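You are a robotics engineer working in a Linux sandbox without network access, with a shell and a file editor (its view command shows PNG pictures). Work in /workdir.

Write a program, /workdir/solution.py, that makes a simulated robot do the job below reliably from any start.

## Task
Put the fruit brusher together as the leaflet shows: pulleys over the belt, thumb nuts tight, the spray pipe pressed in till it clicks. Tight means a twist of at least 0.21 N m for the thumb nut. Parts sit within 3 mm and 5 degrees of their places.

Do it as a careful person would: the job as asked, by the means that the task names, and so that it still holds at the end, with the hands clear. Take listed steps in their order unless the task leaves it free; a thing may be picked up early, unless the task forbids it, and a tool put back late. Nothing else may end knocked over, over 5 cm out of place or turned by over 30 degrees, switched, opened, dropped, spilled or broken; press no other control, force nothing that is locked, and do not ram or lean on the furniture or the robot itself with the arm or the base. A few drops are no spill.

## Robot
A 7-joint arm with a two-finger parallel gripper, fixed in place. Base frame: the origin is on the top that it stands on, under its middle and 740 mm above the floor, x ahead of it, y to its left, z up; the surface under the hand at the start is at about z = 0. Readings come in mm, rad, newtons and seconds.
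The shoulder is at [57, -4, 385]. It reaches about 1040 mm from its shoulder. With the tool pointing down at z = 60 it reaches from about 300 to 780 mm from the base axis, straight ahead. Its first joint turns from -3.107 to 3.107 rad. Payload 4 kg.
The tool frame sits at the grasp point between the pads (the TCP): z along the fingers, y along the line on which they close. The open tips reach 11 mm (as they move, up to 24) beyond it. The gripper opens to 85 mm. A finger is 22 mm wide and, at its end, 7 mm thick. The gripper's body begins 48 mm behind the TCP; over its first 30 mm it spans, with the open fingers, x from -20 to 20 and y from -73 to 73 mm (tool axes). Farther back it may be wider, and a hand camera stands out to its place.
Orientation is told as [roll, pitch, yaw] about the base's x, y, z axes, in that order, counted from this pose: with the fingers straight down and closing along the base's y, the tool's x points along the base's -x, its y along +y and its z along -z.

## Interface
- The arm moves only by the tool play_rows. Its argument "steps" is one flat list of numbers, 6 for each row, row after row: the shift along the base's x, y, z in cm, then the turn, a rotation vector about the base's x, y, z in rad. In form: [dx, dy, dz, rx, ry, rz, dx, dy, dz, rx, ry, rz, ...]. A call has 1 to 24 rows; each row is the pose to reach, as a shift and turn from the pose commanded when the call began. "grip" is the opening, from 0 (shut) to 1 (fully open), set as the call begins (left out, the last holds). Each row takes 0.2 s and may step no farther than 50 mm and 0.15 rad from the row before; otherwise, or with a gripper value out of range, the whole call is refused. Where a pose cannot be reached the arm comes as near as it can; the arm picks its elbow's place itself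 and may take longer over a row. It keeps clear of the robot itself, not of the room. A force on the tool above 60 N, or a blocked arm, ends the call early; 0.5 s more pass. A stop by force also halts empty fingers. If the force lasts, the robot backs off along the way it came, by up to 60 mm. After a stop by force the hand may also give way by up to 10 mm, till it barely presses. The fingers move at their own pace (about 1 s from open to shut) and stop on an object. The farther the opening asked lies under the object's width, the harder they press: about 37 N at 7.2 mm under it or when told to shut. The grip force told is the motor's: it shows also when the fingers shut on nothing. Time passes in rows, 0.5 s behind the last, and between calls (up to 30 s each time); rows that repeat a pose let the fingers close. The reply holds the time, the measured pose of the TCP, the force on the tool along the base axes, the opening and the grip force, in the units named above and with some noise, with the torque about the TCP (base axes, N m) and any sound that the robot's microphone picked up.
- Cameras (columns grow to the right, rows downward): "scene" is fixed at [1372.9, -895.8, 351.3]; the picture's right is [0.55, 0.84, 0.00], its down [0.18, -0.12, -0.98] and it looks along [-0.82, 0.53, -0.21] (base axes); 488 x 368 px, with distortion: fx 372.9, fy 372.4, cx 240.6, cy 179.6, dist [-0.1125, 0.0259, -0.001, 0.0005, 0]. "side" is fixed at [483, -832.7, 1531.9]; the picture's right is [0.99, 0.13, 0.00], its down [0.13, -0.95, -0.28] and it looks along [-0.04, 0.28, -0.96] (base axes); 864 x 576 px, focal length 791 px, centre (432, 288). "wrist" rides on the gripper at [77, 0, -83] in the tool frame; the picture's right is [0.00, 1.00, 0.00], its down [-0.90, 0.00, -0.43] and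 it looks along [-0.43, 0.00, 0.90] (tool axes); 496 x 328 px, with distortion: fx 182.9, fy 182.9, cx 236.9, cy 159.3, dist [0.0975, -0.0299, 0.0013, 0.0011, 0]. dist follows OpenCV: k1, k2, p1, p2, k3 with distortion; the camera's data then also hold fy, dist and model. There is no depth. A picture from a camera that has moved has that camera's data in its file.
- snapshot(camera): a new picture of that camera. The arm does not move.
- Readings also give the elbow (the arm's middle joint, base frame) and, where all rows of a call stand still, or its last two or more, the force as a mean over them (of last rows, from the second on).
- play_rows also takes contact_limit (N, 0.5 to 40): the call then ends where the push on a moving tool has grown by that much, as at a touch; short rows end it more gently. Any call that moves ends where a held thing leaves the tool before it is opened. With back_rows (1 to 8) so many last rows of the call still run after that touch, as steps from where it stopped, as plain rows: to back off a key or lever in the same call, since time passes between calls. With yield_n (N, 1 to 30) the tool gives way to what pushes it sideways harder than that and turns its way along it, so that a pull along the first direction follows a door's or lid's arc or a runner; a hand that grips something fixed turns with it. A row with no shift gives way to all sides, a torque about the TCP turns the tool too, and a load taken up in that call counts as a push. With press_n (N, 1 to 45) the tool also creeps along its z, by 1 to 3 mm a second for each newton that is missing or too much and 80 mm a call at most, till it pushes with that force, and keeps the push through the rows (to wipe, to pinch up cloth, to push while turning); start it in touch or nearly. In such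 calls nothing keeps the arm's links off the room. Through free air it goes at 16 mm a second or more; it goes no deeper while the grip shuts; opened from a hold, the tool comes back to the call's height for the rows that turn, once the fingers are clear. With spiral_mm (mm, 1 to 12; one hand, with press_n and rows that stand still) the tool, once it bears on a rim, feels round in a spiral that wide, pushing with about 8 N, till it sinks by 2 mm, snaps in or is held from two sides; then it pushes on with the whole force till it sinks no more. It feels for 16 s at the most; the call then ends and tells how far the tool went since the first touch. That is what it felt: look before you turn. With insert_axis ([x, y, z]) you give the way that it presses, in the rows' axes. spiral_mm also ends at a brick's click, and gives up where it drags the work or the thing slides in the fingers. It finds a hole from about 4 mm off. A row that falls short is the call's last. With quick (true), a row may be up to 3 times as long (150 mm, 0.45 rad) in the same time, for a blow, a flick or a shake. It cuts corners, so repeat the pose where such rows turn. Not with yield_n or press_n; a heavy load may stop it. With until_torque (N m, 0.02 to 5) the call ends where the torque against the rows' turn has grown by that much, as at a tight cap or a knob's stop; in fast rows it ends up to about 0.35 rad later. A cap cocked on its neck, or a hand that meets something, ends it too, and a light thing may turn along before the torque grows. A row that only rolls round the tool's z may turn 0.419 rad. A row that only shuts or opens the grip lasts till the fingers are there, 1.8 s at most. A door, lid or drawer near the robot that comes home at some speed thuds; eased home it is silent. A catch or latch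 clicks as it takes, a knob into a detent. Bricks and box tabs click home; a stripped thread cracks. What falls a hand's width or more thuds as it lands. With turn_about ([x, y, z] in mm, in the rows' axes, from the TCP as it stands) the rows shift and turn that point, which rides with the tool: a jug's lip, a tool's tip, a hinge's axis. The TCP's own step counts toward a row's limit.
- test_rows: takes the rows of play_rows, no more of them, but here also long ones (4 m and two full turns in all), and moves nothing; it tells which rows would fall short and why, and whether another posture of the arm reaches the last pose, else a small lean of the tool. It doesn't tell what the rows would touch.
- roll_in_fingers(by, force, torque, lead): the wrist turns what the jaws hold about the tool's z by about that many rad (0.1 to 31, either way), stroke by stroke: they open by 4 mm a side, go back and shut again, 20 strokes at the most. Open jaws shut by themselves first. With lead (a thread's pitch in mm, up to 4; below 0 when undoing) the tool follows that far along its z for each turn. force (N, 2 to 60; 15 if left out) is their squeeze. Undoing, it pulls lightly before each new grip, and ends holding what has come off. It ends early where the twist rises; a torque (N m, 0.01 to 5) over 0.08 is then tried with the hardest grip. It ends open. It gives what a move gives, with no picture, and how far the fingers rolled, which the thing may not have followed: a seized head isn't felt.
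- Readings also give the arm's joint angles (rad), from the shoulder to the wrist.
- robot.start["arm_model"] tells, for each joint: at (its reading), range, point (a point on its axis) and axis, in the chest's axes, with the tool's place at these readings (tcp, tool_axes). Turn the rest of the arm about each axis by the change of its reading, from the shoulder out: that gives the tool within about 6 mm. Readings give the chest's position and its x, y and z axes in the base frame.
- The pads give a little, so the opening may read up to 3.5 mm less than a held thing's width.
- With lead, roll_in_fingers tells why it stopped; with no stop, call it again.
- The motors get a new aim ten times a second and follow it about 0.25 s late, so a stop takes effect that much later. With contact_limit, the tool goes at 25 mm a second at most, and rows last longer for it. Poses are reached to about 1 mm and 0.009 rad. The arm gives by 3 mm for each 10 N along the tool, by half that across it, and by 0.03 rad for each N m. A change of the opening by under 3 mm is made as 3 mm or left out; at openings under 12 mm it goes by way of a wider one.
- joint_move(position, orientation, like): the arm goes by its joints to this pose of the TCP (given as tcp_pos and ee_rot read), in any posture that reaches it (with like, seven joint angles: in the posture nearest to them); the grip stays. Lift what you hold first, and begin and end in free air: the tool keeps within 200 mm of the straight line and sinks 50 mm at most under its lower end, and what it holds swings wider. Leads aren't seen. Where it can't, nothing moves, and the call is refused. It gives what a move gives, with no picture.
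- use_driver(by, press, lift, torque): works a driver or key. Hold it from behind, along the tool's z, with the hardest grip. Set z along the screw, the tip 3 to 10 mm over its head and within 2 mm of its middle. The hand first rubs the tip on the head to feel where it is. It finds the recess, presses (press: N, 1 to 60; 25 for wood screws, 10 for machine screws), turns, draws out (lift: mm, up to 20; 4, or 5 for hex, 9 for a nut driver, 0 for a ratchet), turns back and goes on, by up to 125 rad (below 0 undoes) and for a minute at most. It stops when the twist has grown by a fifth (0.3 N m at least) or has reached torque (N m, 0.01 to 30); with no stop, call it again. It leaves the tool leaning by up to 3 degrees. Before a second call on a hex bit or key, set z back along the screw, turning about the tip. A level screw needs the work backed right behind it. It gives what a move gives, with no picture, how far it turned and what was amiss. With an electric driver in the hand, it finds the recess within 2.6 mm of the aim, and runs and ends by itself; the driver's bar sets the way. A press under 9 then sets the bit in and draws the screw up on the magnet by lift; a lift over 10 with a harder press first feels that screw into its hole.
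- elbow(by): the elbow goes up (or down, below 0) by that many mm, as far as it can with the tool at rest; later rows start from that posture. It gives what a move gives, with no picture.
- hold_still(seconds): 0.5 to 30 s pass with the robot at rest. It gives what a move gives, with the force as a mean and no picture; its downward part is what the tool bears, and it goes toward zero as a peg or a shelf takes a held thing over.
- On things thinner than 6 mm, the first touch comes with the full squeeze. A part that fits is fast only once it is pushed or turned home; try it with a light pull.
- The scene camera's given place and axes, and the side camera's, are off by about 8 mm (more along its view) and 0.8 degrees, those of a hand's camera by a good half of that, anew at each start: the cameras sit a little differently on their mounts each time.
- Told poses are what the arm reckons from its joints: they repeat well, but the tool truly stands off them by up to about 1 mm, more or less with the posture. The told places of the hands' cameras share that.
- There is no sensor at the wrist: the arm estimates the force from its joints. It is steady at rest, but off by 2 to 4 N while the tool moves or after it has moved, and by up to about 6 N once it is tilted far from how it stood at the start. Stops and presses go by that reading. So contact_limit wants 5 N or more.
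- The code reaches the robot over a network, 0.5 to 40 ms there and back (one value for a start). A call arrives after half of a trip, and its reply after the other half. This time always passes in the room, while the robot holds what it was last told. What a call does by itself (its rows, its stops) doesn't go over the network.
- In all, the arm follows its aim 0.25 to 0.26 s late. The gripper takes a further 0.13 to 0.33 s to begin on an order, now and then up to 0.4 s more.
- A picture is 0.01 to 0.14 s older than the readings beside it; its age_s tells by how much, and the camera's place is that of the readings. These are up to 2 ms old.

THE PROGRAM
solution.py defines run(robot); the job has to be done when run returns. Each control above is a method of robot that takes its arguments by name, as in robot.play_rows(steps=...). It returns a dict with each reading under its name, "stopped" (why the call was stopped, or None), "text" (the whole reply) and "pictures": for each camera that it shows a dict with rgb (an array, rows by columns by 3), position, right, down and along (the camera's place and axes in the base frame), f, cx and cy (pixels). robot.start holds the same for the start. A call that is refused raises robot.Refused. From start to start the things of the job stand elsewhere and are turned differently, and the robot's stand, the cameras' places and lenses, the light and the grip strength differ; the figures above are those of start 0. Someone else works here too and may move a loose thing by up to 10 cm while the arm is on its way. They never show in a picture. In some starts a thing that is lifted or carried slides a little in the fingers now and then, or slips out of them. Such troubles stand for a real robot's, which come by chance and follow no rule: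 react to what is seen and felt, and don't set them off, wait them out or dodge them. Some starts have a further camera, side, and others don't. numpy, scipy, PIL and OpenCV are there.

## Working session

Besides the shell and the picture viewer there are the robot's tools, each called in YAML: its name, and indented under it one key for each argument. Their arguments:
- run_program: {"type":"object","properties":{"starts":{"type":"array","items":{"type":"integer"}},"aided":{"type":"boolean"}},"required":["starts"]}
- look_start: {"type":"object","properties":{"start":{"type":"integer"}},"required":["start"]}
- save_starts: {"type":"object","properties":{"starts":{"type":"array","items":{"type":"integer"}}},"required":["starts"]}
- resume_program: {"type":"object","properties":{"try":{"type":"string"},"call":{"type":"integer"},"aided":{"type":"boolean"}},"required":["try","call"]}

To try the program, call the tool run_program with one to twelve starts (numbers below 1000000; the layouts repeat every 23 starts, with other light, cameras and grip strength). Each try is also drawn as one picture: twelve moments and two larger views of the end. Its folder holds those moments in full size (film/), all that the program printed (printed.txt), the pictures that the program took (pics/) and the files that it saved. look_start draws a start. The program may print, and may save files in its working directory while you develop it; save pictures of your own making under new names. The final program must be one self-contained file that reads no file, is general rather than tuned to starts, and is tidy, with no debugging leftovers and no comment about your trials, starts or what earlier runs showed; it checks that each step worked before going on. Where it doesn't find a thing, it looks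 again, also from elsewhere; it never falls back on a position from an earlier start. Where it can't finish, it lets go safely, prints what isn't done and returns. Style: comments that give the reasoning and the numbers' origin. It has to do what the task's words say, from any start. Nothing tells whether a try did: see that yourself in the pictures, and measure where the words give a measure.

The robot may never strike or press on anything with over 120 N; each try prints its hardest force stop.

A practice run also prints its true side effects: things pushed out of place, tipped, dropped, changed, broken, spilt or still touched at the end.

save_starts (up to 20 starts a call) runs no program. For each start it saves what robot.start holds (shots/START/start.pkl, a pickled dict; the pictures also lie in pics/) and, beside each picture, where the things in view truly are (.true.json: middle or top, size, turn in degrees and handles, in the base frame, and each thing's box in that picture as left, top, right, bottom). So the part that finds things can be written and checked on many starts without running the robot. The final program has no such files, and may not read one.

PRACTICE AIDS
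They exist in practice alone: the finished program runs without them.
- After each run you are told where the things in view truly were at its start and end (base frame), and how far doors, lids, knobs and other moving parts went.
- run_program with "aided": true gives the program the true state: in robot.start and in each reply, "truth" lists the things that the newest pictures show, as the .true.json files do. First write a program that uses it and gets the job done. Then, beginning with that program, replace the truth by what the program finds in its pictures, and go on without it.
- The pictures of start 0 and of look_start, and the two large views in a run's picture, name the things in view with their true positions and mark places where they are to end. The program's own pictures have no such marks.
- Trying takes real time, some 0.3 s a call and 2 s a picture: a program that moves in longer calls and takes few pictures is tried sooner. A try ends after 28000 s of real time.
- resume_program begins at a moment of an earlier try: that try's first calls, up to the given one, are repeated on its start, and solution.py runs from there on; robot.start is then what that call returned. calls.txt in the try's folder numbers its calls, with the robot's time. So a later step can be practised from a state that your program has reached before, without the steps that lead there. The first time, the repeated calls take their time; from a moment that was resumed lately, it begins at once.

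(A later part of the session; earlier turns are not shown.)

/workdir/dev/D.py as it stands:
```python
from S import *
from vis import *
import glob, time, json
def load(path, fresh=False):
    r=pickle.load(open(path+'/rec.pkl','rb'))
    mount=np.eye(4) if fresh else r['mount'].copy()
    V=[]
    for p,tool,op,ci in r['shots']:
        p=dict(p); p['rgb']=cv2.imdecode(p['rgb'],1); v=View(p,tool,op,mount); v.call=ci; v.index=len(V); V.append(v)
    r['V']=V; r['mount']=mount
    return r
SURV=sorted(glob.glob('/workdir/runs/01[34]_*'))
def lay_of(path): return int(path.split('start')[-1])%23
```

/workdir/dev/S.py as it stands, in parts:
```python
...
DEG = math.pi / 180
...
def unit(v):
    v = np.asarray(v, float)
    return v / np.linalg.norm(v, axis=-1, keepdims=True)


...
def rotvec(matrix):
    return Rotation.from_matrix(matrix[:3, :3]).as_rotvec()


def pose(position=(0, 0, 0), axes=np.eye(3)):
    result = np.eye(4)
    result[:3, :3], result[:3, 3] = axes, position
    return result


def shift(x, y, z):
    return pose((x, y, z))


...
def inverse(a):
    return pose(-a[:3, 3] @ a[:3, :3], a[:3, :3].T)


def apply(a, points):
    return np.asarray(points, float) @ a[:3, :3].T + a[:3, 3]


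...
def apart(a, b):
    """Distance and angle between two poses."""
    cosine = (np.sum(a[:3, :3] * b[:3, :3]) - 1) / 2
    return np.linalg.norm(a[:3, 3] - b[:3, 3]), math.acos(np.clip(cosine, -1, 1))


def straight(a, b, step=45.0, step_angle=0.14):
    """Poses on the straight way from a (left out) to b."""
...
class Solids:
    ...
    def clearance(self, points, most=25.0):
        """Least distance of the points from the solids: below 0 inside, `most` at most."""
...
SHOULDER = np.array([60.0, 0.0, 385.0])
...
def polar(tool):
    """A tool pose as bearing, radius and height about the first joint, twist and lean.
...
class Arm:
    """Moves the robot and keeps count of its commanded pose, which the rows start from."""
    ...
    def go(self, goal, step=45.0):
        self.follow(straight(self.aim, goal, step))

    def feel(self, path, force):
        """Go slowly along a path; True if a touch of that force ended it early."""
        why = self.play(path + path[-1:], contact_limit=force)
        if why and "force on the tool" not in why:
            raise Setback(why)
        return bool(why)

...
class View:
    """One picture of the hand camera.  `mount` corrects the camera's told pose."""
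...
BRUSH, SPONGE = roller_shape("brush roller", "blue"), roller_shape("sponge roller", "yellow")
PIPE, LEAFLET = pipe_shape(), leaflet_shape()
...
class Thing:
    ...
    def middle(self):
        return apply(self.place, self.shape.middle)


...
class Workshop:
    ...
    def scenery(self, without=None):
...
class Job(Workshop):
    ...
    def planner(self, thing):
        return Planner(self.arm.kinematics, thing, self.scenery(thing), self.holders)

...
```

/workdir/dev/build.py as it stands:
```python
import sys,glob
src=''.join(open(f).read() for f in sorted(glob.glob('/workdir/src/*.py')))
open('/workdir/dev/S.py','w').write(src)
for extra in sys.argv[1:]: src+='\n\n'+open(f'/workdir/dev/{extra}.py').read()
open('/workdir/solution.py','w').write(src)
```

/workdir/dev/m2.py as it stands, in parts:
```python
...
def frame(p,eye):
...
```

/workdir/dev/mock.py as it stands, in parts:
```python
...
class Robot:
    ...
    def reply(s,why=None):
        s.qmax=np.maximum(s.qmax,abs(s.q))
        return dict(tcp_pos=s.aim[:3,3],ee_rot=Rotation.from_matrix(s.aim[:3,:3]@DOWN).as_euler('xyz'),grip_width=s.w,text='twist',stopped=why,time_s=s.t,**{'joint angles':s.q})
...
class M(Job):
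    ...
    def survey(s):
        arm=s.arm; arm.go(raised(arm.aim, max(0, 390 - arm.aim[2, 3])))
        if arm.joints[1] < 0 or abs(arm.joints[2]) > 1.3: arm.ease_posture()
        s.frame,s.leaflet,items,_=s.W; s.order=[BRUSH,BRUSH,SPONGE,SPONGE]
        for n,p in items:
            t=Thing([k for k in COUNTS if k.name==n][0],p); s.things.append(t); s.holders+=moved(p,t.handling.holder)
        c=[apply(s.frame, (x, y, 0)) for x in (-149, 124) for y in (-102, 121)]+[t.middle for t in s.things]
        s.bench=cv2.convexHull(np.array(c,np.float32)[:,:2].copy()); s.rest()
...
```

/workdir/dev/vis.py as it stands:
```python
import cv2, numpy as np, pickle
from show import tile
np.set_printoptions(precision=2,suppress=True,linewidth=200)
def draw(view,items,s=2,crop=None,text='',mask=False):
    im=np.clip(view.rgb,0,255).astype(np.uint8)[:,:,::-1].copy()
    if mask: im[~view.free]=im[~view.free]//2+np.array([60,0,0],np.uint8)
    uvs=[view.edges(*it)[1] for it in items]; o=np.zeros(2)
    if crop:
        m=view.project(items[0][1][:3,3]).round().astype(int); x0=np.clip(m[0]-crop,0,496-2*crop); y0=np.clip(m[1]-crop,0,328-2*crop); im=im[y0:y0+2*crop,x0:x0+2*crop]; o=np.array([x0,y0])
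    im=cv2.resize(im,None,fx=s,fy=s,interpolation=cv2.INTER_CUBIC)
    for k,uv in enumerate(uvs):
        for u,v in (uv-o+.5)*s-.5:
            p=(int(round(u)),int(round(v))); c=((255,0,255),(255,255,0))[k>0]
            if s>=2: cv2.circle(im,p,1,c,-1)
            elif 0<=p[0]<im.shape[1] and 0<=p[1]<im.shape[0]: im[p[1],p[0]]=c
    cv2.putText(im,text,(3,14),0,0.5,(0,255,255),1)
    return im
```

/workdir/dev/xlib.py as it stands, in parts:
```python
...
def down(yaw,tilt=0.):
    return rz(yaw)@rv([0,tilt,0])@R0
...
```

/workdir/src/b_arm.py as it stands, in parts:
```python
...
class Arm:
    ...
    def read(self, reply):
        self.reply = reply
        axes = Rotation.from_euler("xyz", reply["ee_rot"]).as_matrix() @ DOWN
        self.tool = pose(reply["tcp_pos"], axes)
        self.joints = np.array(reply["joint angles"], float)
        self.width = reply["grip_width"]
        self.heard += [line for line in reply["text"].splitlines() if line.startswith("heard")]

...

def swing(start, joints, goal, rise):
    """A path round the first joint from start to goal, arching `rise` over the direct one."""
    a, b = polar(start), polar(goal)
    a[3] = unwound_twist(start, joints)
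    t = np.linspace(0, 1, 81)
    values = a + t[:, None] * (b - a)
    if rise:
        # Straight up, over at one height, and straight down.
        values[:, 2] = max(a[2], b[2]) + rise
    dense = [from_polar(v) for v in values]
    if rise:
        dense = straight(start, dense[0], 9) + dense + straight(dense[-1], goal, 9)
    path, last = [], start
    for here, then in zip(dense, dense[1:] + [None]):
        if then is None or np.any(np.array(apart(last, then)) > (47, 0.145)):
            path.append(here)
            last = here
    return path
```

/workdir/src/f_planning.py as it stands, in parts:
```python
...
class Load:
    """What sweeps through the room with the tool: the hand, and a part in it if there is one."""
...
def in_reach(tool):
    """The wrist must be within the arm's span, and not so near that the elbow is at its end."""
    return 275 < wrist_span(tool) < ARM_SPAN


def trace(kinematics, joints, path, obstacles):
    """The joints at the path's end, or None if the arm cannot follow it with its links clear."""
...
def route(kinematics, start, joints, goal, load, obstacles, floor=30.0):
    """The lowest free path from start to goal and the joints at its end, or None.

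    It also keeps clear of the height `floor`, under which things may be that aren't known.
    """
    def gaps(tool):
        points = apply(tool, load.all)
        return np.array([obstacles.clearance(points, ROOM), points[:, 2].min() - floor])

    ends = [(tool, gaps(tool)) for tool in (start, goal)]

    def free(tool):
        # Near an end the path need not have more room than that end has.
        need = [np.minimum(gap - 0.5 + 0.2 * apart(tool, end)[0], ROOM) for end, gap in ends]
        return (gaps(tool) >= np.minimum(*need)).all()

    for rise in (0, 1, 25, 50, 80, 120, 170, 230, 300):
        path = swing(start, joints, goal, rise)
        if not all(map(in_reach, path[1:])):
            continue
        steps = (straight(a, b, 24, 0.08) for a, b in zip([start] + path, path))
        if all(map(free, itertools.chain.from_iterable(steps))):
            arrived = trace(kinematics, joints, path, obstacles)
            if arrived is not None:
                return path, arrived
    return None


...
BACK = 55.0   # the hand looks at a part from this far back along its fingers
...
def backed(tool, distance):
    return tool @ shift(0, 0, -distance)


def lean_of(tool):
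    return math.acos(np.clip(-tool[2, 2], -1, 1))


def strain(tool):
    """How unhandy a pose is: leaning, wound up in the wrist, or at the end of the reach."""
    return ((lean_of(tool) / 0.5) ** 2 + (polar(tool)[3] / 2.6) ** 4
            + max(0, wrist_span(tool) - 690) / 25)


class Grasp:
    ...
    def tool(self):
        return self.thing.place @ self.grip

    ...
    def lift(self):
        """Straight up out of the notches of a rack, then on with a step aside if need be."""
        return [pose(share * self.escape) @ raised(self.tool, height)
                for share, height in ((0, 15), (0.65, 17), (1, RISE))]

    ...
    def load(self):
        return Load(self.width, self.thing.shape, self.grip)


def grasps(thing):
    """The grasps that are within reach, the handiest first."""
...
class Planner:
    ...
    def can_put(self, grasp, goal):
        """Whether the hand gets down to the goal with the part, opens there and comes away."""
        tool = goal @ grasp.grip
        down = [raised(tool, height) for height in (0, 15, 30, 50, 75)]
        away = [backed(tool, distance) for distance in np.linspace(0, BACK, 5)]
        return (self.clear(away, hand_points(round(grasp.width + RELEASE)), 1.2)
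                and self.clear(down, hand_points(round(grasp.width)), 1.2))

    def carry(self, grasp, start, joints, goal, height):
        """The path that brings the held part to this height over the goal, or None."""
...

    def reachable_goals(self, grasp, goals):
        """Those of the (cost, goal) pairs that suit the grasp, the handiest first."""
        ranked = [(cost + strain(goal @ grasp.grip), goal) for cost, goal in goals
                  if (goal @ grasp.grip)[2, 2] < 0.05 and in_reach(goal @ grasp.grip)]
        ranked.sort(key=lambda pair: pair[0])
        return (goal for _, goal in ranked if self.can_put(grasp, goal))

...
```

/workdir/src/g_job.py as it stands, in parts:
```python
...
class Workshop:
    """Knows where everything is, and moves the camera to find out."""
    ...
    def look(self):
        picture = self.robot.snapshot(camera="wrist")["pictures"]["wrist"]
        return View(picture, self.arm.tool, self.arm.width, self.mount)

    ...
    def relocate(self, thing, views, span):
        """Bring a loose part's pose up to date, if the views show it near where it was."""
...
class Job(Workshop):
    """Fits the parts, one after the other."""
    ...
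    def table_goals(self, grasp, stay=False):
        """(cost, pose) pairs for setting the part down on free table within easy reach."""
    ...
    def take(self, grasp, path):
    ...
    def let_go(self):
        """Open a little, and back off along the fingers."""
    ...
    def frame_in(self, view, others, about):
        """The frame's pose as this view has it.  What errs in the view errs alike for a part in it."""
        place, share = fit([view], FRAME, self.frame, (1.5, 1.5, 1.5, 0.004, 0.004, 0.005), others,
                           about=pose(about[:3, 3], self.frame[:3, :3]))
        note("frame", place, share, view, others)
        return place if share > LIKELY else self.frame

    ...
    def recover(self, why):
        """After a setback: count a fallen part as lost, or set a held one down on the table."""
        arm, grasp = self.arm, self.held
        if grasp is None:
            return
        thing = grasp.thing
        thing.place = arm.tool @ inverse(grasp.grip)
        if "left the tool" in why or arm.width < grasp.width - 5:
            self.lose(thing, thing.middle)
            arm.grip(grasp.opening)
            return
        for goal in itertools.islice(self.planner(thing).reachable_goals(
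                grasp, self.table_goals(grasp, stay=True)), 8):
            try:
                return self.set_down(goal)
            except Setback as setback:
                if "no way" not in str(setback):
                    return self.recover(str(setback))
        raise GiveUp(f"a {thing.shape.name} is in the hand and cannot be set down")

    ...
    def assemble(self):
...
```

```bash
cd /workdir; python - <<'E'
p='src/b_arm.py'; s=open(p).read()
s=s.replace('''def swing(start, joints, goal, rise):
    """A path round the first joint from start to goal, arching `rise` over the direct one."""''','''def swing(start, joints, goal, rise, bulge):
    """A path round the first joint from start to goal, `rise` higher and `bulge` farther out."""''')
s=s.replace('''        values[:, 2] = max(a[2], b[2]) + rise
''','''        values[:, 1] += bulge
        values[:, 2] = max(a[2], b[2]) + rise
''').replace("# Straight up, over at one height, and straight down.","# Up, over at one height, and down.")
open(p,'w').write(s)
p='src/f_planning.py'; s=open(p).read()
s=s.replace('''    for rise in (0, 1, 25, 50, 80, 120, 170, 230, 300):
        path = swing(start, joints, goal, rise)''','''    for rise, bulge in ((0, 0), (1, 0), (25, 0), (50, 0), (80, 0), (120, 0), (80, 50), (120, -50),
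                        (170, 0), (150, 100), (230, 0), (300, 0)):
        path = swing(start, joints, goal, rise, bulge)''')
open(p,'w').write(s)
E
cd dev; python build.py; python mock.py 0 1; cat > t7.py <<'E'
from mock import *
W=pickle.load(open('worlds.pkl','rb')); S.note=lambda *a:None
path=list(W)[8]; r=Robot(W[path][3]); j=M(r); j.W=W[path]; j.survey()
t=[t for t in j.things if t.shape is BRUSH and t.middle[0]>200][0]; print(t.place)
P=j.planner(t)
for h in (0,15,17,20,25,30,45): print(h,[round(P.scenery.clearance(apply(shift(d,0,h)@t.place,BRUSH.points)),1) for d in (0,4,8,12)])
E
python t7.py
```

```text
L 12: be318/0>0 be349/0>0 be436/0>0 be437/0>0 be446/0>0 be595/0>0 BE162/50>50k be335/0>0 BE263/26>26 be352/0>0 sp660/0>0 br728/10>35 sp796/25>66 br863/33>33 cl509/0>0 cl668/0>0 th717/0>0 TH768/26>26 th658/0>0 sp367/0>0 | sim 845 cpu 7 ease 2 [1.64 1.44 1.1  2.4  1.23 1.79 2.76]
[[   0.39   -0.92   -0.    229.41]
 [   0.92    0.39    0.   -125.8 ]
 [  -0.     -0.      1.     32.87]
 [   0.      0.      0.      1.  ]]
0 [np.float64(21.1), np.float64(21.6), np.float64(22.3), np.float64(20.7)]
15 [np.float64(6.2), np.float64(7.7), np.float64(9.8), np.float64(12.8)]
17 [np.float64(4.2), np.float64(6.0), np.float64(8.4), np.float64(11.7)]
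20 [np.float64(1.3), np.float64(3.4), np.float64(6.8), np.float64(10.3)]
25 [np.float64(-1.7), np.float64(1.0), np.float64(5.0), np.float64(8.7)]
30 [np.float64(-3.0), np.float64(0.1), np.float64(4.1), np.float64(8.1)]
45 [np.float64(-4.5), np.float64(-0.5), np.float64(3.5), np.float64(7.5)]
```

```bash
cd /workdir; python - <<'E'
p='src/f_planning.py'; s=open(p).read()
old=s[s.index("    def reachable_goals"):]
s=s.replace(old,'''    def best_goals(self, grasp, goals, count):
        """The handiest few of these (cost, goal) pairs that suit the grasp, with their full costs."""
        ranked = [(cost + strain(goal @ grasp.grip), goal) for cost, goal in goals
                  if (goal @ grasp.grip)[2, 2] < 0.05 and in_reach(goal @ grasp.grip)]
        ranked.sort(key=lambda pair: pair[0])
        return list(itertools.islice((p for p in ranked if self.can_put(grasp, p[1])), count))

    def plan(self, start, joints, candidates, goals_for, height):
        """A grasp, the path to where it is looked at, and a goal; or None."""
        takeable = filter(self.can_take, candidates)
        for _ in range(3):
            batch = [(grasp, self.best_goals(grasp, goals_for(grasp), 3))
                     for grasp in itertools.islice(takeable, 10)]
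            batch = [(grasp, goals) for grasp, goals in batch if goals]
            for grasp, goals in sorted(batch, key=lambda pair: pair[0].cost + pair[1][0][0]):
                path, lifted = self.reach_for(grasp, start, joints)
                for _, goal in goals if path else []:
                    if self.carry(grasp, grasp.lift[-1], lifted, goal, height):
                        return grasp, path, goal
        return None

    def reach_for(self, grasp, start, joints):
        """The path to where the part is looked at, and the joints once it is lifted."""
        hover = backed(grasp.tool, BACK)
        way = route(self.kinematics, start, joints, hover, Load(grasp.opening), self.all)
        lifted = trace(self.kinematics, way[1], straight(hover, grasp.tool) + grasp.lift,
                       self.others) if way else None
        return (None, None) if lifted is None else (way[0], lifted)
''')
open(p,'w').write(s)
p='src/g_job.py'; s=open(p).read()
s=s.replace('''        for goal in itertools.islice(self.planner(thing).reachable_goals(
                grasp, self.table_goals(grasp, stay=True)), 8):''','''        for _, goal in self.planner(thing).best_goals(grasp, self.table_goals(grasp, stay=True), 8):''')
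open(p,'w').write(s)
E
cat > dev/rec.py <<'E'
# development recorder
import pickle, time
SHOTS, CALLS, NOTES = [], [], []
LOG = open('log.txt', 'w')
np.set_printoptions(precision=1, suppress=True, linewidth=200)
def log(*a):
    print(f"{CALLS[-1]['t'] if CALLS else 0:.0f}s c{NCALL[0]} v{len(SHOTS)-1}", *a, file=LOG, flush=True)
NCALL = [0]
_init = View.__init__
def _view(self, picture, tool, opening, mount):
    _init(self, picture, tool, opening, mount); NCALL[0] += 1
    p = dict(picture); p['rgb'] = cv2.imencode('.jpg', np.asarray(p['rgb'], np.uint8), [cv2.IMWRITE_JPEG_QUALITY, 98, cv2.IMWRITE_JPEG_SAMPLING_FACTOR, cv2.IMWRITE_JPEG_SAMPLING_FACTOR_444])[1]
    self.index = len(SHOTS); SHOTS.append((p, tool, opening, NCALL[0]))
View.__init__ = _view
_read = Arm.read
def _read2(self, reply):
    _read(self, reply)
    if hasattr(self, 'aim'): NCALL[0] += 1
    for l in reply['text'].splitlines():
        if l.startswith('heard'): log('   ', l)
Arm.read = _read2
_play = Arm.play
def _play2(self, path, **o):
    w = _play(self, path, **o)
    CALLS.append(dict(t=self.reply['time_s'], n=len(path), o=o, why=w, goal=path[-1], tool=self.tool, q=self.joints, w=self.width, f=self.reply['wrist_force'], cpu=time.process_time(), c=NCALL[0]))
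    if w and 'as much as was asked' not in w: log('   STOP', w[:110], self.tool[:3,3], self.reply['wrist_force'])
    return w
Arm.play = _play2
def rel(a, b):
    d = inverse(a) @ b
    return np.r_[d[:3, 3], rotvec(d) / DEG]
def extra(reply):
    return [l[:160] for l in reply['text'].splitlines() if not l.startswith(('time_s','tcp_','ee_rot','ft_t','grasp_f','joint','elbow','chest'))]
def note(kind, *a):
    if kind == 'plan':
        g, goal, seat, arm = a
        log(f"PLAN {g.thing.shape.name} at {g.thing.middle} up {g.thing.place[2,2]:.0f} r{polar(g.tool)[1]:.0f} lean {lean_of(g.tool)/DEG:.0f}>{lean_of(goal@g.grip)/DEG:.0f} w{g.width}/{g.opening} {'' if g.square else 'skew'} to {seat[:3,3] if seat is not None else ('table', goal[:3,3])} q3 {arm.joints[2]:.1f}")
    elif kind == 'relocate':
        t, place, share, views = a
        p = min((place @ w for w in t.handling.twins), key=lambda w: apart(w, t.place)[1])
        log(f"  reloc {t.shape.name} {share:.2f}", rel(t.place, p)); NOTES.append((kind, views[0].index, t.shape.name, place, share))
    elif kind == 'frame':
        place, share, view, others, old = a
        log(f"  frame {share:.2f}", rel(old, place)); NOTES.append((kind, view.index, 'frame', place, share))
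    elif kind == 'held':
        g, exp, seen, share, slid, better, view = a
        log(f"  held {share:.2f}", rel(exp, seen), f"slid {better:.2f}", rel(exp, slid), 'SLID' if better > share + .1 else ''); NOTES.append((kind, view.index, g.thing.shape.name, seen, share)); NOTES.append(('slid', view.index, g.thing.shape.name, slid, better))
    elif kind in ('insert', 'spiral'):
        log(' ', kind, a[1], a[2], a[3]['wrist_force'], extra(a[3]) if kind == 'spiral' else '')
    elif kind == 'inspect':
        t, seat, place, share, view, others = a
        log(f"  inspect {share:.2f}", rel(seat, place)); NOTES.append((kind, view.index, t.shape.name, place, share))
    elif kind == 'screw':
        log('  screw', a[0][:3, 3], a[1]['stopped'], extra(a[1]))
    elif kind == 'setback':
        log('SETBACK', a[0])
    else:
        log(kind, *a)
def dump(job, **more):
    pickle.dump(dict(shots=SHOTS, calls=CALLS, notes=NOTES, mount=job.mount, frame=job.frame, leaflet=job.leaflet, world=getattr(job, 'world', None), things=[(t.shape.name, t.place, t.fitted) for t in job.things], start={k: v for k, v in job.robot.start.items() if k != 'pictures'}, **more), open('rec.pkl', 'wb'))
_survey = Workshop.survey
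def _survey2(self):
    _survey(self); self.world = [(t.shape.name, t.place) for t in self.things]
    log('survey', self.frame[:3, 3], self.mount[:3, 3], [s.name[0] for s in self.order], len(self.things))
Workshop.survey = _survey2
E
cat > dev/r_job.py <<'E'
def slide_test(job):
    t = [t for t in job.things if t.shape is PIPE][0]; P = job.planner(t)
    for g in filter(P.can_take, grasps(t)):
        path, l = P.reach_for(g, job.arm.aim, job.arm.joints)
        if path: break
    job.take(g, path); a = job.arm.aim; d = -unit((t.middle - SHOULDER) * [1, 1, 0])
    for k in (5, 10, 20, 45):
        log('slide', k, job.arm.feel(straight(job.arm.aim, pose(d * k) @ a, 2.5), 8), job.arm.tool[:3, 3] - a[:3, 3], job.arm.reply['wrist_force'], job.arm.reply['ft_torque'])
        if job.arm.reply['stopped']: job.arm.go(a, 3); break
    job.let_go(); job.relocate(t, [job.look()], 10)
def run(robot):
    job = Job(robot)
    if abs(robot.start['tcp_pos'][0] - 434.7) < 1:
        try: job.survey(); slide_test(job)
        finally: dump(job)
        return
    try:
        job.assemble(); print('DONE')
    except GiveUp as e:
        print('GIVEUP', e); log('GIVEUP', e)
    finally:
        dump(job)
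E
sed -i 's/note("frame", place, share, view, others)/note("frame", place, share, view, others, self.frame)/' src/g_job.py
cd dev; python build.py rec r_job; (python mock.py 8 9 > /tmp/m1 2>&1 & python mock.py 0 1 > /tmp/m2 2>&1; wait); cat /tmp/m1 /tmp/m2
```

```text
L 20: be580/0>0 be594/0>0 be628/0>0 be634/0>0 be639/0>0 be686/0>0 be715/13>13 BE885/39>39k be643/0>0 sp210/15>15 sp243/10>35 br290/0>30 br215/15>33 cl560/0>0 cl768/13>13 th402/0>0 th469/0>0 sp771/20>20 | sim 796 cpu 25 ease 2 [1.27 1.52 0.81 2.42 1.25 1.96 2.67]
L 12: be318/0>0 be349/0>0 be436/0>0 be437/0>0 be446/0>0 be595/0>0 BE160/39>39k be335/0>0 BE263/26>26k be352/0>0 sp660/0>0 br728/10>35 sp796/20>30 br863/33>33 cl509/0>0 cl668/0>0 th717/0>0 TH771/13>13 th658/0>0 sp367/0>0 | sim 829 cpu 12 ease 2 [1.75 1.45 0.83 2.29 0.64 1.78 2.76]
```

run_program:
  starts: [0,1,9,12,18,20]

```text
start 0: the program crashed; ended at 48 s after 40 calls; force stops 0; side effects: none; picture: runs/015_start0/film.png
truly, at the start (base frame, mm): bearing block middle [647.0, -196.0, 15.0], turned 0.0 degrees; bearing block middle [663.0, -290.0, 15.0], turned 92.0 degrees; bearing block middle [943.0, -180.0, 15.0], turned 85.0 degrees; bearing block middle [539.0, -172.0, 15.0], turned 97.0 degrees; bearing block middle [685.0, -474.0, 15.0], turned -48.0 degrees; bearing block middle [810.0, -343.0, 15.0], turned 80.0 degrees; bearing block middle [617.0, -149.0, 15.0], turned -167.0 degrees; bearing block middle [622.0, -443.0, 15.0], turned -168.0 degrees; brush roller middle [163.0, -314.0, 33.0], turned -12.0 degrees; brush roller middle [11.0, -282.0, 33.0], turned -12.0 degrees; sponge roller middle [240.0, -330.0, 33.0], turned -12.0 degrees; sponge roller middle [87.0, -298.0, 33.0], turned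 -12.0 degrees; clamp bar middle [460.0, -524.0, 8.0], turned -175.0 degrees; clamp bar middle [741.0, -528.0, 8.0], turned 177.0 degrees; thumb nut middle [33.0, -490.0, 12.0], turned -55.0 degrees; thumb nut middle [251.0, -564.0, 12.0], turned -53.0 degrees
truly, at the end (base frame, mm): bearing block middle [647.0, -196.0, 15.0], turned 0.0 degrees; bearing block middle [663.0, -290.0, 15.0], turned 92.0 degrees; bearing block middle [943.0, -180.0, 15.0], turned 85.0 degrees; bearing block middle [539.0, -172.0, 15.0], turned 97.0 degrees; bearing block middle [685.0, -474.0, 15.0], turned -48.0 degrees; bearing block middle [810.0, -343.0, 15.0], turned 80.0 degrees; bearing block middle [617.0, -149.0, 15.0], turned -167.0 degrees; bearing block middle [622.0, -443.0, 15.0], turned -168.0 degrees; brush roller middle [163.0, -314.0, 33.0], turned -12.0 degrees; brush roller middle [11.0, -282.0, 33.0], turned -12.0 degrees; sponge roller middle [240.0, -330.0, 33.0], turned -12.0 degrees; sponge roller middle [87.0, -298.0, 33.0], turned -12.0 degrees; clamp bar middle [460.0, -524.0, 8.0], turned -175.0 degrees; clamp bar middle [741.0, -528.0, 8.0], turned 177.0 degrees; thumb nut middle [33.0, -490.0, 12.0], turned -55.0 degrees; thumb nut middle [251.0, -564.0, 12.0], turned -53.0 degrees
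Traceback (most recent call last):
  File "solution.py", line 1868, in run
    try: job.survey(); slide_test(job)
         ~~~~~~~~~~^^
  File "solution.py", line 1850, in _survey2
    _survey(self); self.world = [(t.shape.name, t.place) for t in self.things]
    ~~~~~~~^^^^^^
  File "solution.py", line 1423, in survey
    raise GiveUp("the order of the rollers could not be read")
<run_path>.GiveUp: the order of the rollers could not be read

start 1: the program ran to its end; ended at 937 s after 342 calls; force stops 0; side effects: none; picture: runs/015_start1/film.png
truly, at the start (base frame, mm): bearing block middle [583.0, 310.0, 15.0], turned -65.0 degrees; bearing block middle [671.0, 10.0, 15.0], turned -152.0 degrees; bearing block middle [790.0, 19.0, 15.0], turned 159.0 degrees; bearing block middle [723.0, 326.0, 15.0], turned -125.0 degrees; bearing block middle [805.0, 200.0, 15.0], turned -176.0 degrees; bearing block middle [707.0, 173.0, 15.0], turned 138.0 degrees; bearing block middle [664.0, 390.0, 15.0], turned 57.0 degrees; bearing block middle [667.0, 315.0, 15.0], turned 166.0 degrees; brush roller middle [336.0, -128.0, 33.0], turned 50.0 degrees; brush roller middle [236.0, -248.0, 33.0], turned 50.0 degrees; sponge roller middle [385.0, -68.0, 33.0], turned 50.0 degrees; sponge roller middle [286.0, -188.0, 33.0], turned 50.0 degrees; clamp bar middle [665.0, -57.0, 8.0], turned 47.0 degrees; clamp bar middle [858.0, 160.0, 8.0], turned -133.0 degrees; thumb nut middle [759.0, -34.0, 12.0], turned 32.0 degrees; thumb nut middle [512.0, -217.0, 12.0], turned -168.0 degrees
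truly, at the end (base frame, mm): bearing block middle [563.0, 210.0, 60.0], turned -134.0 degrees; bearing block middle [602.0, 7.0, 60.0], turned 45.0 degrees; bearing block middle [561.0, -33.0, 60.0], turned -135.0 degrees; bearing block middle [684.0, 90.0, 60.0], turned -135.0 degrees; bearing block middle [642.0, 49.0, 60.0], turned -135.0 degrees; bearing block middle [523.0, 169.0, 60.0], turned -135.0 degrees; bearing block middle [440.0, 87.0, 60.0], turned 45.0 degrees; bearing block middle [481.0, 127.0, 60.0], turned -135.0 degrees; brush roller middle [535.0, 73.0, 65.0], turned 45.0 degrees; brush roller middle [492.0, 34.0, 65.0], turned 45.0 degrees; sponge roller middle [617.0, 158.0, 65.0], turned 45.0 degrees; sponge roller middle [576.0, 117.0, 65.0], turned 45.0 degrees; clamp bar middle [502.0, 148.0, 83.0], turned 45.0 degrees; clamp bar middle [622.0, 28.0, 83.0], turned -136.0 degrees; thumb nut middle [502.0, 148.0, 102.0], turned -3.0 degrees; thumb nut middle [622.0, 28.0, 102.0], turned 178.0 degrees
DONE

start 9: the program ran to its end; ended at 863 s after 302 calls; force stops 0; side effects: none; picture: runs/015_start9/film.png
truly, at the start (base frame, mm): bearing block middle [412.0, 434.0, 15.0], turned -180.0 degrees; bearing block middle [168.0, 317.0, 15.0], turned -97.0 degrees; bearing block middle [-88.0, 421.0, 15.0], turned -147.0 degrees; bearing block middle [221.0, 339.0, 15.0], turned 159.0 degrees; bearing block middle [219.0, 206.0, 15.0], turned -114.0 degrees; bearing block middle [223.0, 149.0, 15.0], turned 178.0 degrees; bearing block middle [124.0, 333.0, 15.0], turned 117.0 degrees; bearing block middle [55.0, 328.0, 15.0], turned -47.0 degrees; brush roller middle [706.0, 265.0, 33.0], turned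 -165.0 degrees; brush roller middle [857.0, 305.0, 33.0], turned -165.0 degrees; sponge roller middle [630.0, 245.0, 33.0], turned -165.0 degrees; sponge roller middle [781.0, 285.0, 33.0], turned -165.0 degrees; clamp bar middle [490.0, 526.0, 8.0], turned 4.0 degrees; clamp bar middle [196.0, 487.0, 8.0], turned -173.0 degrees; thumb nut middle [427.0, 106.0, 12.0], turned -161.0 degrees; thumb nut middle [587.0, 455.0, 12.0], turned -56.0 degrees
truly, at the end (base frame, mm): bearing block middle [361.0, 370.0, 60.0], turned -180.0 degrees; bearing block middle [361.0, 200.0, 60.0], turned -180.0 degrees; bearing block middle [419.0, 371.0, 60.0], turned 0.0 degrees; bearing block middle [477.0, 370.0, 60.0], turned 180.0 degrees; bearing block middle [303.0, 371.0, 60.0], turned 0.0 degrees; bearing block middle [477.0, 200.0, 60.0], turned 180.0 degrees; bearing block middle [303.0, 200.0, 60.0], turned 0.0 degrees; bearing block middle [419.0, 200.0, 60.0], turned 180.0 degrees; brush roller middle [420.0, 274.0, 65.0], turned 180.0 degrees; brush roller middle [478.0, 275.0, 65.0], turned 180.0 degrees; sponge roller middle [361.0, 275.0, 65.0], turned 180.0 degrees; sponge roller middle [303.0, 274.0, 65.0], turned -180.0 degrees; clamp bar middle [391.0, 371.0, 83.0], turned 0.0 degrees; clamp bar middle [390.0, 200.0, 83.0], turned 180.0 degrees; thumb nut middle [390.0, 370.0, 102.0], turned 177.0 degrees; thumb nut middle [390.0, 200.0, 102.0], turned -99.0 degrees
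DONE

start 12: the program ran to its end; ended at 374 s after 233 calls; force stops 0; side effects: none; picture: runs/015_start12/film.png
truly, at the start (base frame, mm): bearing block middle [199.0, 425.0, 15.0], turned -153.0 degrees; bearing block middle [248.0, 295.0, 15.0], turned -175.0 degrees; bearing block middle [127.0, 433.0, 15.0], turned 0.0 degrees; bearing block middle [201.0, 286.0, 15.0], turned 143.0 degrees; bearing block middle [-31.0, 425.0, 15.0], turned 164.0 degrees; bearing block middle [152.0, 119.0, 15.0], turned 150.0 degrees; bearing block middle [417.0, 477.0, 15.0], turned 86.0 degrees; bearing block middle [-30.0, 240.0, 15.0], turned 18.0 degrees; brush roller middle [727.0, 284.0, 33.0], turned 178.0 degrees; brush roller middle [883.0, 278.0, 33.0], turned 178.0 degrees; sponge roller middle [650.0, 287.0, 33.0], turned 178.0 degrees; sponge roller middle [805.0, 281.0, 33.0], turned 178.0 degrees; clamp bar middle [446.0, 545.0, 8.0], turned 165.0 degrees; clamp bar middle [206.0, 488.0, 8.0], turned -177.0 degrees; thumb nut middle [676.0, 472.0, 12.0], turned 124.0 degrees; thumb nut middle [592.0, 481.0, 12.0], turned -67.0 degrees
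truly, at the end (base frame, mm): bearing block middle [353.0, 250.0, 60.0], turned 180.0 degrees; bearing block middle [527.0, 250.0, 60.0], turned 180.0 degrees; bearing block middle [411.0, 250.0, 60.0], turned 0.0 degrees; bearing block middle [188.0, 261.0, 15.0], turned 156.0 degrees; bearing block middle [469.0, 250.0, 60.0], turned 0.0 degrees; bearing block middle [186.0, 283.0, 15.0], turned 156.0 degrees; bearing block middle [528.0, 420.0, 60.0], turned 0.0 degrees; bearing block middle [-30.0, 240.0, 15.0], turned 18.0 degrees; brush roller middle [727.0, 284.0, 33.0], turned 178.0 degrees; brush roller middle [883.0, 278.0, 33.0], turned 178.0 degrees; sponge roller middle [650.0, 287.0, 33.0], turned 178.0 degrees; sponge roller middle [805.0, 281.0, 33.0], turned 178.0 degrees; clamp bar middle [446.0, 545.0, 8.0], turned 165.0 degrees; clamp bar middle [206.0, 488.0, 8.0], turned -177.0 degrees; thumb nut middle [676.0, 472.0, 12.0], turned 124.0 degrees; thumb nut middle [592.0, 481.0, 12.0], turned -67.0 degrees
GIVEUP a bearing block could not be fitted

start 18: the program ran to its end; ended at 858 s after 310 calls; force stops 0; side effects: none; picture: runs/015_start18/film.png
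truly, at the start (base frame, mm): bearing block middle [756.0, -280.0, 15.0], turned 142.0 degrees; bearing block middle [936.0, -399.0, 15.0], turned -11.0 degrees; bearing block middle [613.0, -73.0, 15.0], turned 156.0 degrees; bearing block middle [563.0, -68.0, 15.0], turned 38.0 degrees; bearing block middle [664.0, -146.0, 15.0], turned 3.0 degrees; bearing block middle [756.0, -330.0, 15.0], turned -57.0 degrees; bearing block middle [742.0, -222.0, 15.0], turned -41.0 degrees; bearing block middle [459.0, -79.0, 15.0], turned 91.0 degrees; brush roller middle [154.0, -253.0, 33.0], turned 4.0 degrees; brush roller middle [-2.0, -263.0, 33.0], turned 4.0 degrees; sponge roller middle [232.0, -248.0, 33.0], turned 4.0 degrees; sponge roller middle [76.0, -258.0, 33.0], turned 4.0 degrees; clamp bar middle [406.0, -453.0, 8.0], turned 4.0 degrees; clamp bar middle [633.0, -358.0, 8.0], turned 71.0 degrees; thumb nut middle [492.0, -395.0, 12.0], turned 140.0 degrees; thumb nut middle [135.0, -453.0, 12.0], turned 68.0 degrees
truly, at the end (base frame, mm): bearing block middle [489.0, -320.0, 60.0], turned -180.0 degrees; bearing block middle [373.0, -320.0, 60.0], turned 0.0 degrees; bearing block middle [431.0, -150.0, 60.0], turned -180.0 degrees; bearing block middle [489.0, -150.0, 60.0], turned 0.0 degrees; bearing block middle [373.0, -150.0, 60.0], turned 0.0 degrees; bearing block middle [431.0, -321.0, 60.0], turned 0.0 degrees; bearing block middle [547.0, -320.0, 60.0], turned 0.0 degrees; bearing block middle [547.0, -149.0, 60.0], turned 180.0 degrees; brush roller middle [430.0, -227.0, 65.0], turned 0.0 degrees; brush roller middle [373.0, -226.0, 65.0], turned 0.0 degrees; sponge roller middle [547.0, -224.0, 65.0], turned 0.0 degrees; sponge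 roller middle [489.0, -225.0, 65.0], turned 0.0 degrees; clamp bar middle [459.0, -149.0, 83.0], turned 0.0 degrees; clamp bar middle [460.0, -320.0, 83.0], turned -180.0 degrees; thumb nut middle [460.0, -150.0, 102.0], turned 175.0 degrees; thumb nut middle [460.0, -320.0, 102.0], turned 87.0 degrees
DONE

start 20: the program ran to its end; ended at 51 s after 40 calls; force stops 0; side effects: none; picture: runs/015_start20/film.png
truly, at the start (base frame, mm): bearing block middle [637.0, -68.0, 15.0], turned 37.0 degrees; bearing block middle [602.0, 245.0, 15.0], turned -125.0 degrees; bearing block middle [719.0, 288.0, 15.0], turned 49.0 degrees; bearing block middle [559.0, 400.0, 15.0], turned -4.0 degrees; bearing block middle [839.0, 441.0, 15.0], turned 17.0 degrees; bearing block middle [710.0, 222.0, 15.0], turned 141.0 degrees; bearing block middle [650.0, 233.0, 15.0], turned 67.0 degrees; bearing block middle [610.0, 305.0, 15.0], turned -30.0 degrees; brush roller middle [220.0, -122.0, 33.0], turned 67.0 degrees; brush roller middle [159.0, -266.0, 33.0], turned 67.0 degrees; sponge roller middle [251.0, -51.0, 33.0], turned 67.0 degrees; sponge roller middle [190.0, -194.0, 33.0], turned 67.0 degrees; clamp bar middle [621.0, -15.0, 8.0], turned 47.0 degrees; clamp bar middle [822.0, 136.0, 8.0], turned 25.0 degrees; thumb nut middle [480.0, -209.0, 12.0], turned 93.0 degrees; thumb nut middle [374.0, -253.0, 12.0], turned -173.0 degrees
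truly, at the end (base frame, mm): bearing block middle [637.0, -68.0, 15.0], turned 37.0 degrees; bearing block middle [602.0, 245.0, 15.0], turned -125.0 degrees; bearing block middle [719.0, 288.0, 15.0], turned 49.0 degrees; bearing block middle [559.0, 400.0, 15.0], turned -4.0 degrees; bearing block middle [839.0, 441.0, 15.0], turned 17.0 degrees; bearing block middle [710.0, 222.0, 15.0], turned 141.0 degrees; bearing block middle [650.0, 233.0, 15.0], turned 67.0 degrees; bearing block middle [610.0, 305.0, 15.0], turned -30.0 degrees; brush roller middle [220.0, -122.0, 33.0], turned 67.0 degrees; brush roller middle [159.0, -266.0, 33.0], turned 67.0 degrees; sponge roller middle [251.0, -51.0, 33.0], turned 67.0 degrees; sponge roller middle [190.0, -194.0, 33.0], turned 67.0 degrees; clamp bar middle [621.0, -15.0, 8.0], turned 47.0 degrees; clamp bar middle [822.0, 136.0, 8.0], turned 25.0 degrees; thumb nut middle [480.0, -209.0, 12.0], turned 93.0 degrees; thumb nut middle [374.0, -253.0, 12.0], turned -173.0 degrees
GIVEUP the order of the rollers could not be read
```

```bash
cd /workdir; cut -c1-210 runs/015_start1/log.txt | head -150 | awk 'NR<22 || NR>62'; sed -i "s/p=dict(p); p\['rgb'\]=cv2.imdecode(p\['rgb'\],1)/p=dict(p); p['rgb']=cv2.imdecode(p['rgb'],1)/" dev/D.py
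```

```text
46s c34 v15 survey [563.   88.3  -0.1] [-0.9  0.4  2. ] ['b', 'b', 's', 's'] 17
46s c34 v15 PLAN bearing block at [583.6 310.1  14.6] up 1 r609 lean 0>0 w19/37  to [87. 85. 45.] q3 -0.3
60s c37 v16   reloc bearing block 0.95 [-0.3  0.5  0.5  0.   0.  -0.1]
70s c43 v17   held 0.94 [-0.  -0.4 -0.1  0.   0.3  0. ] slid 0.90 [-0.  -0.4  0.1 -0.1  0.8  0. ] 
70s c43 v17   frame 0.87 [-0.1  0.5  0.  -0.  -0.  -0. ]
75s c45 v17   insert 0 [0.5 0.  0.4] [0.4, 0.4, 2.4] 
78s c48 v18   frame 0.89 [-0.3  0.5 -0.   0.  -0.1 -0.1]
78s c48 v18   inspect 0.97 [ 0.6  0.3  1.1  0.   0.5 -0.2]
78s c48 v18 PLAN bearing block at [708.2 172.6  15. ] up 1 r671 lean 0>0 w19/37  to [29. 85. 45.] q3 -0.4
82s c51 v19   reloc bearing block 0.88 [ 0.  -0.1  0.2  0.   0.  -0.6]
93s c57 v20   held 0.94 [ 0.   0.3 -0.1 -0.   0.1  0. ] slid 0.98 [ 0.1  0.2 -0.3 -0.2  0.3  0. ] 
93s c57 v20   frame 0.91 [-0.2 -0.3 -0.1 -0.  -0.  -0. ]
97s c59 v20   insert 0 [ 0.1 -0.4  0.4] [-1.5, 0.1, 4.8] 
100s c62 v21   frame 0.90 [-0.3 -0.1  0.1 -0.   0.   0. ]
100s c62 v21   inspect 0.91 [-0.3 -0.1  1.1 -0.6 -0.1 -0.6]
100s c62 v21 PLAN bearing block at [668.3 315.7  15.1] up 1 r685 lean 0>0 w19/37  to [-29.  85.  45.] q3 -0.4
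104s c65 v22   reloc bearing block 0.89 [ 0.3  0.1  0.   0.  -0.  -0. ]
115s c71 v23   held 0.98 [-0.  -0.2 -0.  -0.  -0.2  0. ] slid 0.88 [-0.1 -0.3  0.2 -0.3 -0.8 -0. ] 
115s c71 v23   frame 0.89 [-0.2  0.   0.3 -0.1 -0.  -0. ]
119s c73 v23   insert 0 [ 0.  -0.4 -0.1] [-0.5, 0.6, 3.6] 
122s c76 v24   frame 0.90 [-0.1  0.2  0.1 -0.  -0.  -0. ]
264s c162 v42   inspect 0.98 [ 0.6  0.5  0.9  0.1  0.2 -0.8]
264s c162 v42 PLAN bearing block at [851.5  42.   15.1] up -1 r787 lean 26>26 w19/37  to ('table', array([669.3, 236.6,  30. ])) q3 -0.2
270s c165 v43   reloc bearing block 0.81 [ 0.4  0.2  0.  -0.   0.  -0.1]
284s c174 v44   reloc bearing block 0.77 [  0.4   0.3  29.9 180.    0.4  -0. ]
284s c174 v44 PLAN bearing block at [669.3 237.1  15.1] up 1 r654 lean 0>0 w19/37  to [-87. -85.  45.] q3 0.6
287s c177 v45   reloc bearing block 0.87 [-0.5  0.1  0.1  0.   0.  -0. ]
298s c183 v46   held 0.92 [-0.4  0.1 -0.3 -0.  -0.2 -0. ] slid 0.91 [-0.3  0.1 -0.2 -0.1 -0.5 -0. ] 
298s c183 v46   frame 0.96 [-0.2 -0.2  0.3 -0.  -0.1 -0. ]
302s c185 v46   insert 0 [0.6 0.3 0.5] [-1.6, 1.4, 4.2] 
305s c188 v47   frame 0.93 [-0.1  0.   0.1 -0.  -0.  -0. ]
305s c188 v47   inspect 0.93 [-0.5 -0.1  1.1 -0.3 -0.8 -0.3]
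305s c188 v47 PLAN sponge roller at [ 294.5 -194.7   32.8] up 1 r305 lean 0>0 w52/70  to [29.  0. 65.] q3 -0.1
310s c191 v48   reloc sponge roller 0.81 [-0.4  0.4 -0.1 -0.   0.  -0.2]
322s c197 v49   held 0.82 [-0.3 -1.   0.3  0.4  0.   0.3] slid 0.62 [-0.1 -0.6  1.   1.4 -0.   0.1] 
322s c197 v49   frame 0.96 [-0.3 -0.   0.2 -0.   0.  -0. ]
325s c199 v49   insert 0 [ 0.5  0.2 -0. ] [-0.9, 0.1, 4.5] 
329s c202 v50   frame 0.91 [-0.1 -0.2  0.5 -0.1  0.1 -0. ]
329s c202 v50   inspect 0.87 [ 0.6 -0.1 -0.4  0.4  0.  -0.2]
329s c202 v50 PLAN brush roller at [ 344.  -134.6   33. ] up 1 r314 lean 0>35 w52/70  to [-29.   0.  65.] q3 0.3
333s c205 v51   reloc brush roller 0.77 [-0.2  0.2 -0.6 -0.  -0.   0.1]
343s c211 v52   held 0.68 [-0.   0.3 -0.4  0.   0.  -0.1] slid 0.53 [ 0.   0.1  2.   3.9  0.1 -0.1] 
343s c211 v52   frame 0.82 [-0.8  0.2 -0.1  0.   0.   0.1]
346s c213 v52   insert 0 [ 0.8  0.5 -1. ] [0.4, 0.4, 1.7] 
349s c216 v53   frame 0.88 [-0.8 -0.2 -0.2  0.1  0.1  0. ]
349s c216 v53   inspect 0.85 [-0.1  0.5 -0.1 -0.  -0.   0.1]
349s c216 v53 PLAN brush roller at [ 244.3 -254.6   32.4] up 1 r314 lean 0>35 w52/70  to [-87.   0.  65.] q3 -0.8
354s c219 v54   reloc brush roller 0.74 [-0.4 -0.2  0.6  0.  -0.   0. ]
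365s c225 v55   held 0.69 [-0.4 -0.1 -0.8  1.  -0.  -0.1] slid 0.81 [-0.3 -7.9 -0.8  0.1  0.  -0.2] SLID
365s c225 v55   frame 0.85 [-1.3 -0.  -0.1 -0.   0.2  0. ]
368s c227 v55   insert 0 [ 1.1 -1.6 14.2] [1.2, -2.0, 0.3] 
376s c228 v55    STOP stopped in row 3: it sank and bears again, or is held from two sides; the commanded pose is now the measured o [494.3  21.8  75.3] [-0.2, 0.5, 2.1]
376s c228 v55   spiral 0 [ 4.9 -4.6 -0.9] [-0.2, 0.5, 2.1] ['wrist_force: [-0.2, 0.5, 2.1]', 'mean force: [1.97, -1.32, 5.79]', 'grip_width: 51.2', 'the tool went since the first touch: [4.0, -3.0, -15.1]', 'st
379s c231 v56   frame 0.85 [-1.2 -0.3  0.1  0.   0.1 -0. ]
379s c231 v56   inspect 0.85 [ 0.2  0.7 -1.1  1.3 -0.   0.4]
379s c231 v56 PLAN sponge roller at [394.  -74.7  32.8] up 1 r340 lean 18>33 w52/70  to [87.  0. 65.] q3 -0.8
384s c234 v57   reloc sponge roller 0.92 [-0.   0.6 -0.   0.   0.   0. ]
396s c240 v58   held 0.85 [ 0.2 -0.6  0.2  0.3 -0.  -0.3] slid 0.87 [ 0.2 -0.5  0.5  0.7  0.2 -0.2] 
396s c240 v58   frame 0.85 [ 0.1  0.4 -0.3 -0.  -0.1  0.1]
399s c242 v58   insert 0 [-0.1  0.4 -0.2] [0.3, 0.1, 1.6] 
402s c245 v59   frame 0.81 [-0.   0.9 -0.2  0.1  0.   0.1]
402s c245 v59   inspect 0.94 [ 0.6  0.3  0.5 -0.1  0.   0. ]
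404s c247 v59 PLAN clamp bar at [665.6 -56.9   7.8] up 1 r608 lean 0>0 w20/38  to [ 0. 85. 75.] q3 -0.0
411s c250 v60   reloc clamp bar 1.00 [-0.4  0.1  0.1  0.  -0.  -0.1]
421s c256 v61   held 0.97 [ 0.3  0.1  0.7 -0.  -0.1 -0.2] slid 0.95 [ 0.5  0.1  0.9 -0.  -0.2 -0.2] 
421s c256 v61   frame 0.85 [-0.3  0.   0.  -0.  -0.1  0.1]
425s c258 v61   insert 0 [ 0.  -0.7 13.3] [-1.7, 0.5, 0.0] 
428s c259 v61    STOP stopped in row 3: it sank and bears again, or is held from two sides; the commanded pose is now the measured o [502.7 147.8 106.8] [-1.2, -0.5, 2.1]
428s c259 v61   spiral 0 [ 0.5 -0.  -2.7] [-1.2, -0.5, 2.1] ['wrist_force: [-1.2, -0.5, 2.1]', 'mean force: [-2.4, -0.34, 4.58]', 'grip_width: 20.0', 'the tool went since the first touch: [0.5, 0.4, -16.1]', 's
431s c262 v62   frame 0.85 [-0.2 -0.3 -0.1 -0.   0.  -0. ]
431s c262 v62   inspect 1.00 [-0.4 -0.4 -0.1  0.1  0.1  0.2]
431s c262 v62 PLAN clamp bar at [858.9 159.9   8.1] up 1 r808 lean 26>26 w20/38  to ('table', array([648.2, 300.3,   0. ])) q3 -0.1
436s c265 v63   reloc clamp bar 1.00 [-0.8  0.  -0.1  0.   0.  -0. ]
452s c274 v64   reloc clamp bar 1.00 [ 0.3  0.1 -0.1  0.   0.  -0.2]
452s c274 v64 PLAN clamp bar at [648.5 300.3   7.9] up 1 r661 lean 0>0 w20/38  to [  0. -85.  75.] q3 0.6
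454s c277 v65   reloc clamp bar 1.00 [ 0.2 -0.  -0.2 -0.  -0.  -0. ]
465s c283 v66   held 0.95 [-0.4 -0.   0.8 -0.  -0.2 -0. ] slid 0.97 [-0.3 -0.   0.9 -0.  -0.3 -0. ] 
465s c283 v66   frame 0.76 [-0.5  0.  -0.1 -0.   0.  -0.1]
469s c285 v66   insert 0 [ 0.2 -0.1 -2.1] [-0.9, -0.1, -1.8] 
472s c288 v67   frame 0.72 [-0.4  0.5 -0.7  0.2  0.1 -0. ]
472s c288 v67   inspect 0.99 [-0.6 -0.1  0.7 -0.2  0.3 -0.5]
472s c288 v67 PLAN thumb nut at [ 512.8 -217.2   14.8] up 1 r502 lean 0>0 w29.7/48  to [  0. -85.  91.] q3 0.0
476s c291 v68   reloc thumb nut 0.92 [-0.2 -0.3  0.1  0.  -0.  -1.4]
486s c297 v69   held 0.79 [-0.1  0.6  0.1  0.1 -0.   0. ] slid 0.79 [-0.1  0.9 -0.1  0.4 -0.1  0. ] 
486s c297 v69   frame 0.86 [-0.1  0.3 -0.9  0.  -0.   0.1]
489s c299 v69   insert 0 [ 0.1 -0.2  1.2] [-4.2, -0.4, 5.2] 
489s c300 v69   screw [622.6  28.1 129. ] None ['wrist_force: [0.4, 1.2, -0.4]', 'mean force: [0.62, 1.04, -0.8]', 'grip_width: 44.8', 'fingers rolled: 12.601', 'strokes: 5']
489s c301 v69   screw [623.   28.2 126.5] None ['wrist_force: [-0.6, 0.0, -0.2]', 'mean force: [-0.64, 0.07, -0.24]', 'grip_width: 44.8', 'fingers rolled: 12.601', 'strokes: 5']
489s c302 v69   screw [622.7  27.8 124.4] None ['wrist_force: [0.2, -0.8, -0.8]', 'mean force: [0.38, -1.03, -0.79]', 'grip_width: 44.8', 'fingers rolled: 12.601', 'strokes: 5']
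489s c303 v69   screw [622.8  27.8 124.5] the twist at the wrist rose to the torque asked for ['wrist_force: [0.2, 0.4, 0.5]', 'mean force: [0.09, 0.58, 0.53]', 'grip_width: 44.8', 'fingers rolled: 0.192', 'str
688s c306 v70   frame 0.78 [-0.2  0.1 -0.1  0.  -0.   0.1]
688s c306 v70   inspect 0.72 [ 0.1 -0.1  0.2  0.1  0.   0.2]
688s c306 v70 PLAN thumb nut at [760.4 -34.1  14.7] up 1 r701 lean 0>0 w29.7/48  to [ 0. 85. 91.] q3 0.1
691s c309 v71   reloc thumb nut 0.95 [ 0.8 -0.2  0.2 -0.  -0.  -1.1]
702s c315 v72   held 0.85 [ 0.4  0.4 -0.1 -0.   0.   0. ] slid 0.87 [ 0.9  0.3 -0.5 -0.2 -0.6  0. ] 
702s c315 v72   frame 0.72 [ 0.3  0.2 -0.5  0.   0.   0.1]
704s c317 v72   insert 0 [-0.6 -0.5  0.5] [-2.4, -0.4, 6.8] 
704s c318 v72   screw [502.3 148.6 128.6] None ['wrist_force: [0.2, -0.6, -1.0]', 'mean force: [0.21, -0.61, -1.09]', 'grip_width: 44.8', 'fingers rolled: 12.601', 'strokes: 5']
704s c319 v72   screw [502.2 148.5 127.2] None ['wrist_force: [0.2, -0.5, 0.2]', 'mean force: [0.09, -0.48, 0.26]', 'grip_width: 44.8', 'fingers rolled: 12.601', 'strokes: 5']
704s c320 v72   screw [503.3 148.2 125.4] None ['wrist_force: [-0.2, -0.3, -1.0]', 'mean force: [-0.24, -0.44, -1.05]', 'grip_width: 44.8', 'fingers rolled: 12.601', 'strokes: 5']
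704s c321 v72   screw [503.5 147.9 125.3] the twist at the wrist rose to the torque asked for ['wrist_force: [-0.6, 0.3, -1.1]', 'mean force: [-0.56, 0.3, -1.01]', 'grip_width: 44.8', 'fingers rolled: 0.192', '
903s c324 v73   frame 0.77 [-0.1  0.4  0.1 -0.   0.   0.1]
903s c324 v73   inspect 0.83 [-0.1 -0.   0.1 -0.1  0.1  0.4]
903s c324 v73 PLAN spray pipe at [843.8 428.8 100. ] up 1 r870 lean 33>33 w12/34  to [-134.     0.   153.5] q3 0.2
911s c328 v74   reloc spray pipe 0.88 [ 0.4  1.9 -0.1  0.   0.  -0.3]
926s c335 v75   held 0.88 [ 0.4 -0.1  0.3  0.3  0.7 -0.3] slid 0.88 [ 0.7 -0.3  0.8  0.5  0.8 -0.4] 
926s c335 v75   frame 0.88 [-0.2 -0.8 -0.3 -0.2  0.1  0.2]
930s c337 v75   insert 0 [-0.1  0.4  1.5] [0.5, -1.5, 7.0] 
933s c340 v76   frame 0.87 [-0.3 -0.1 -0.5 -0.1  0.   0.2]
```

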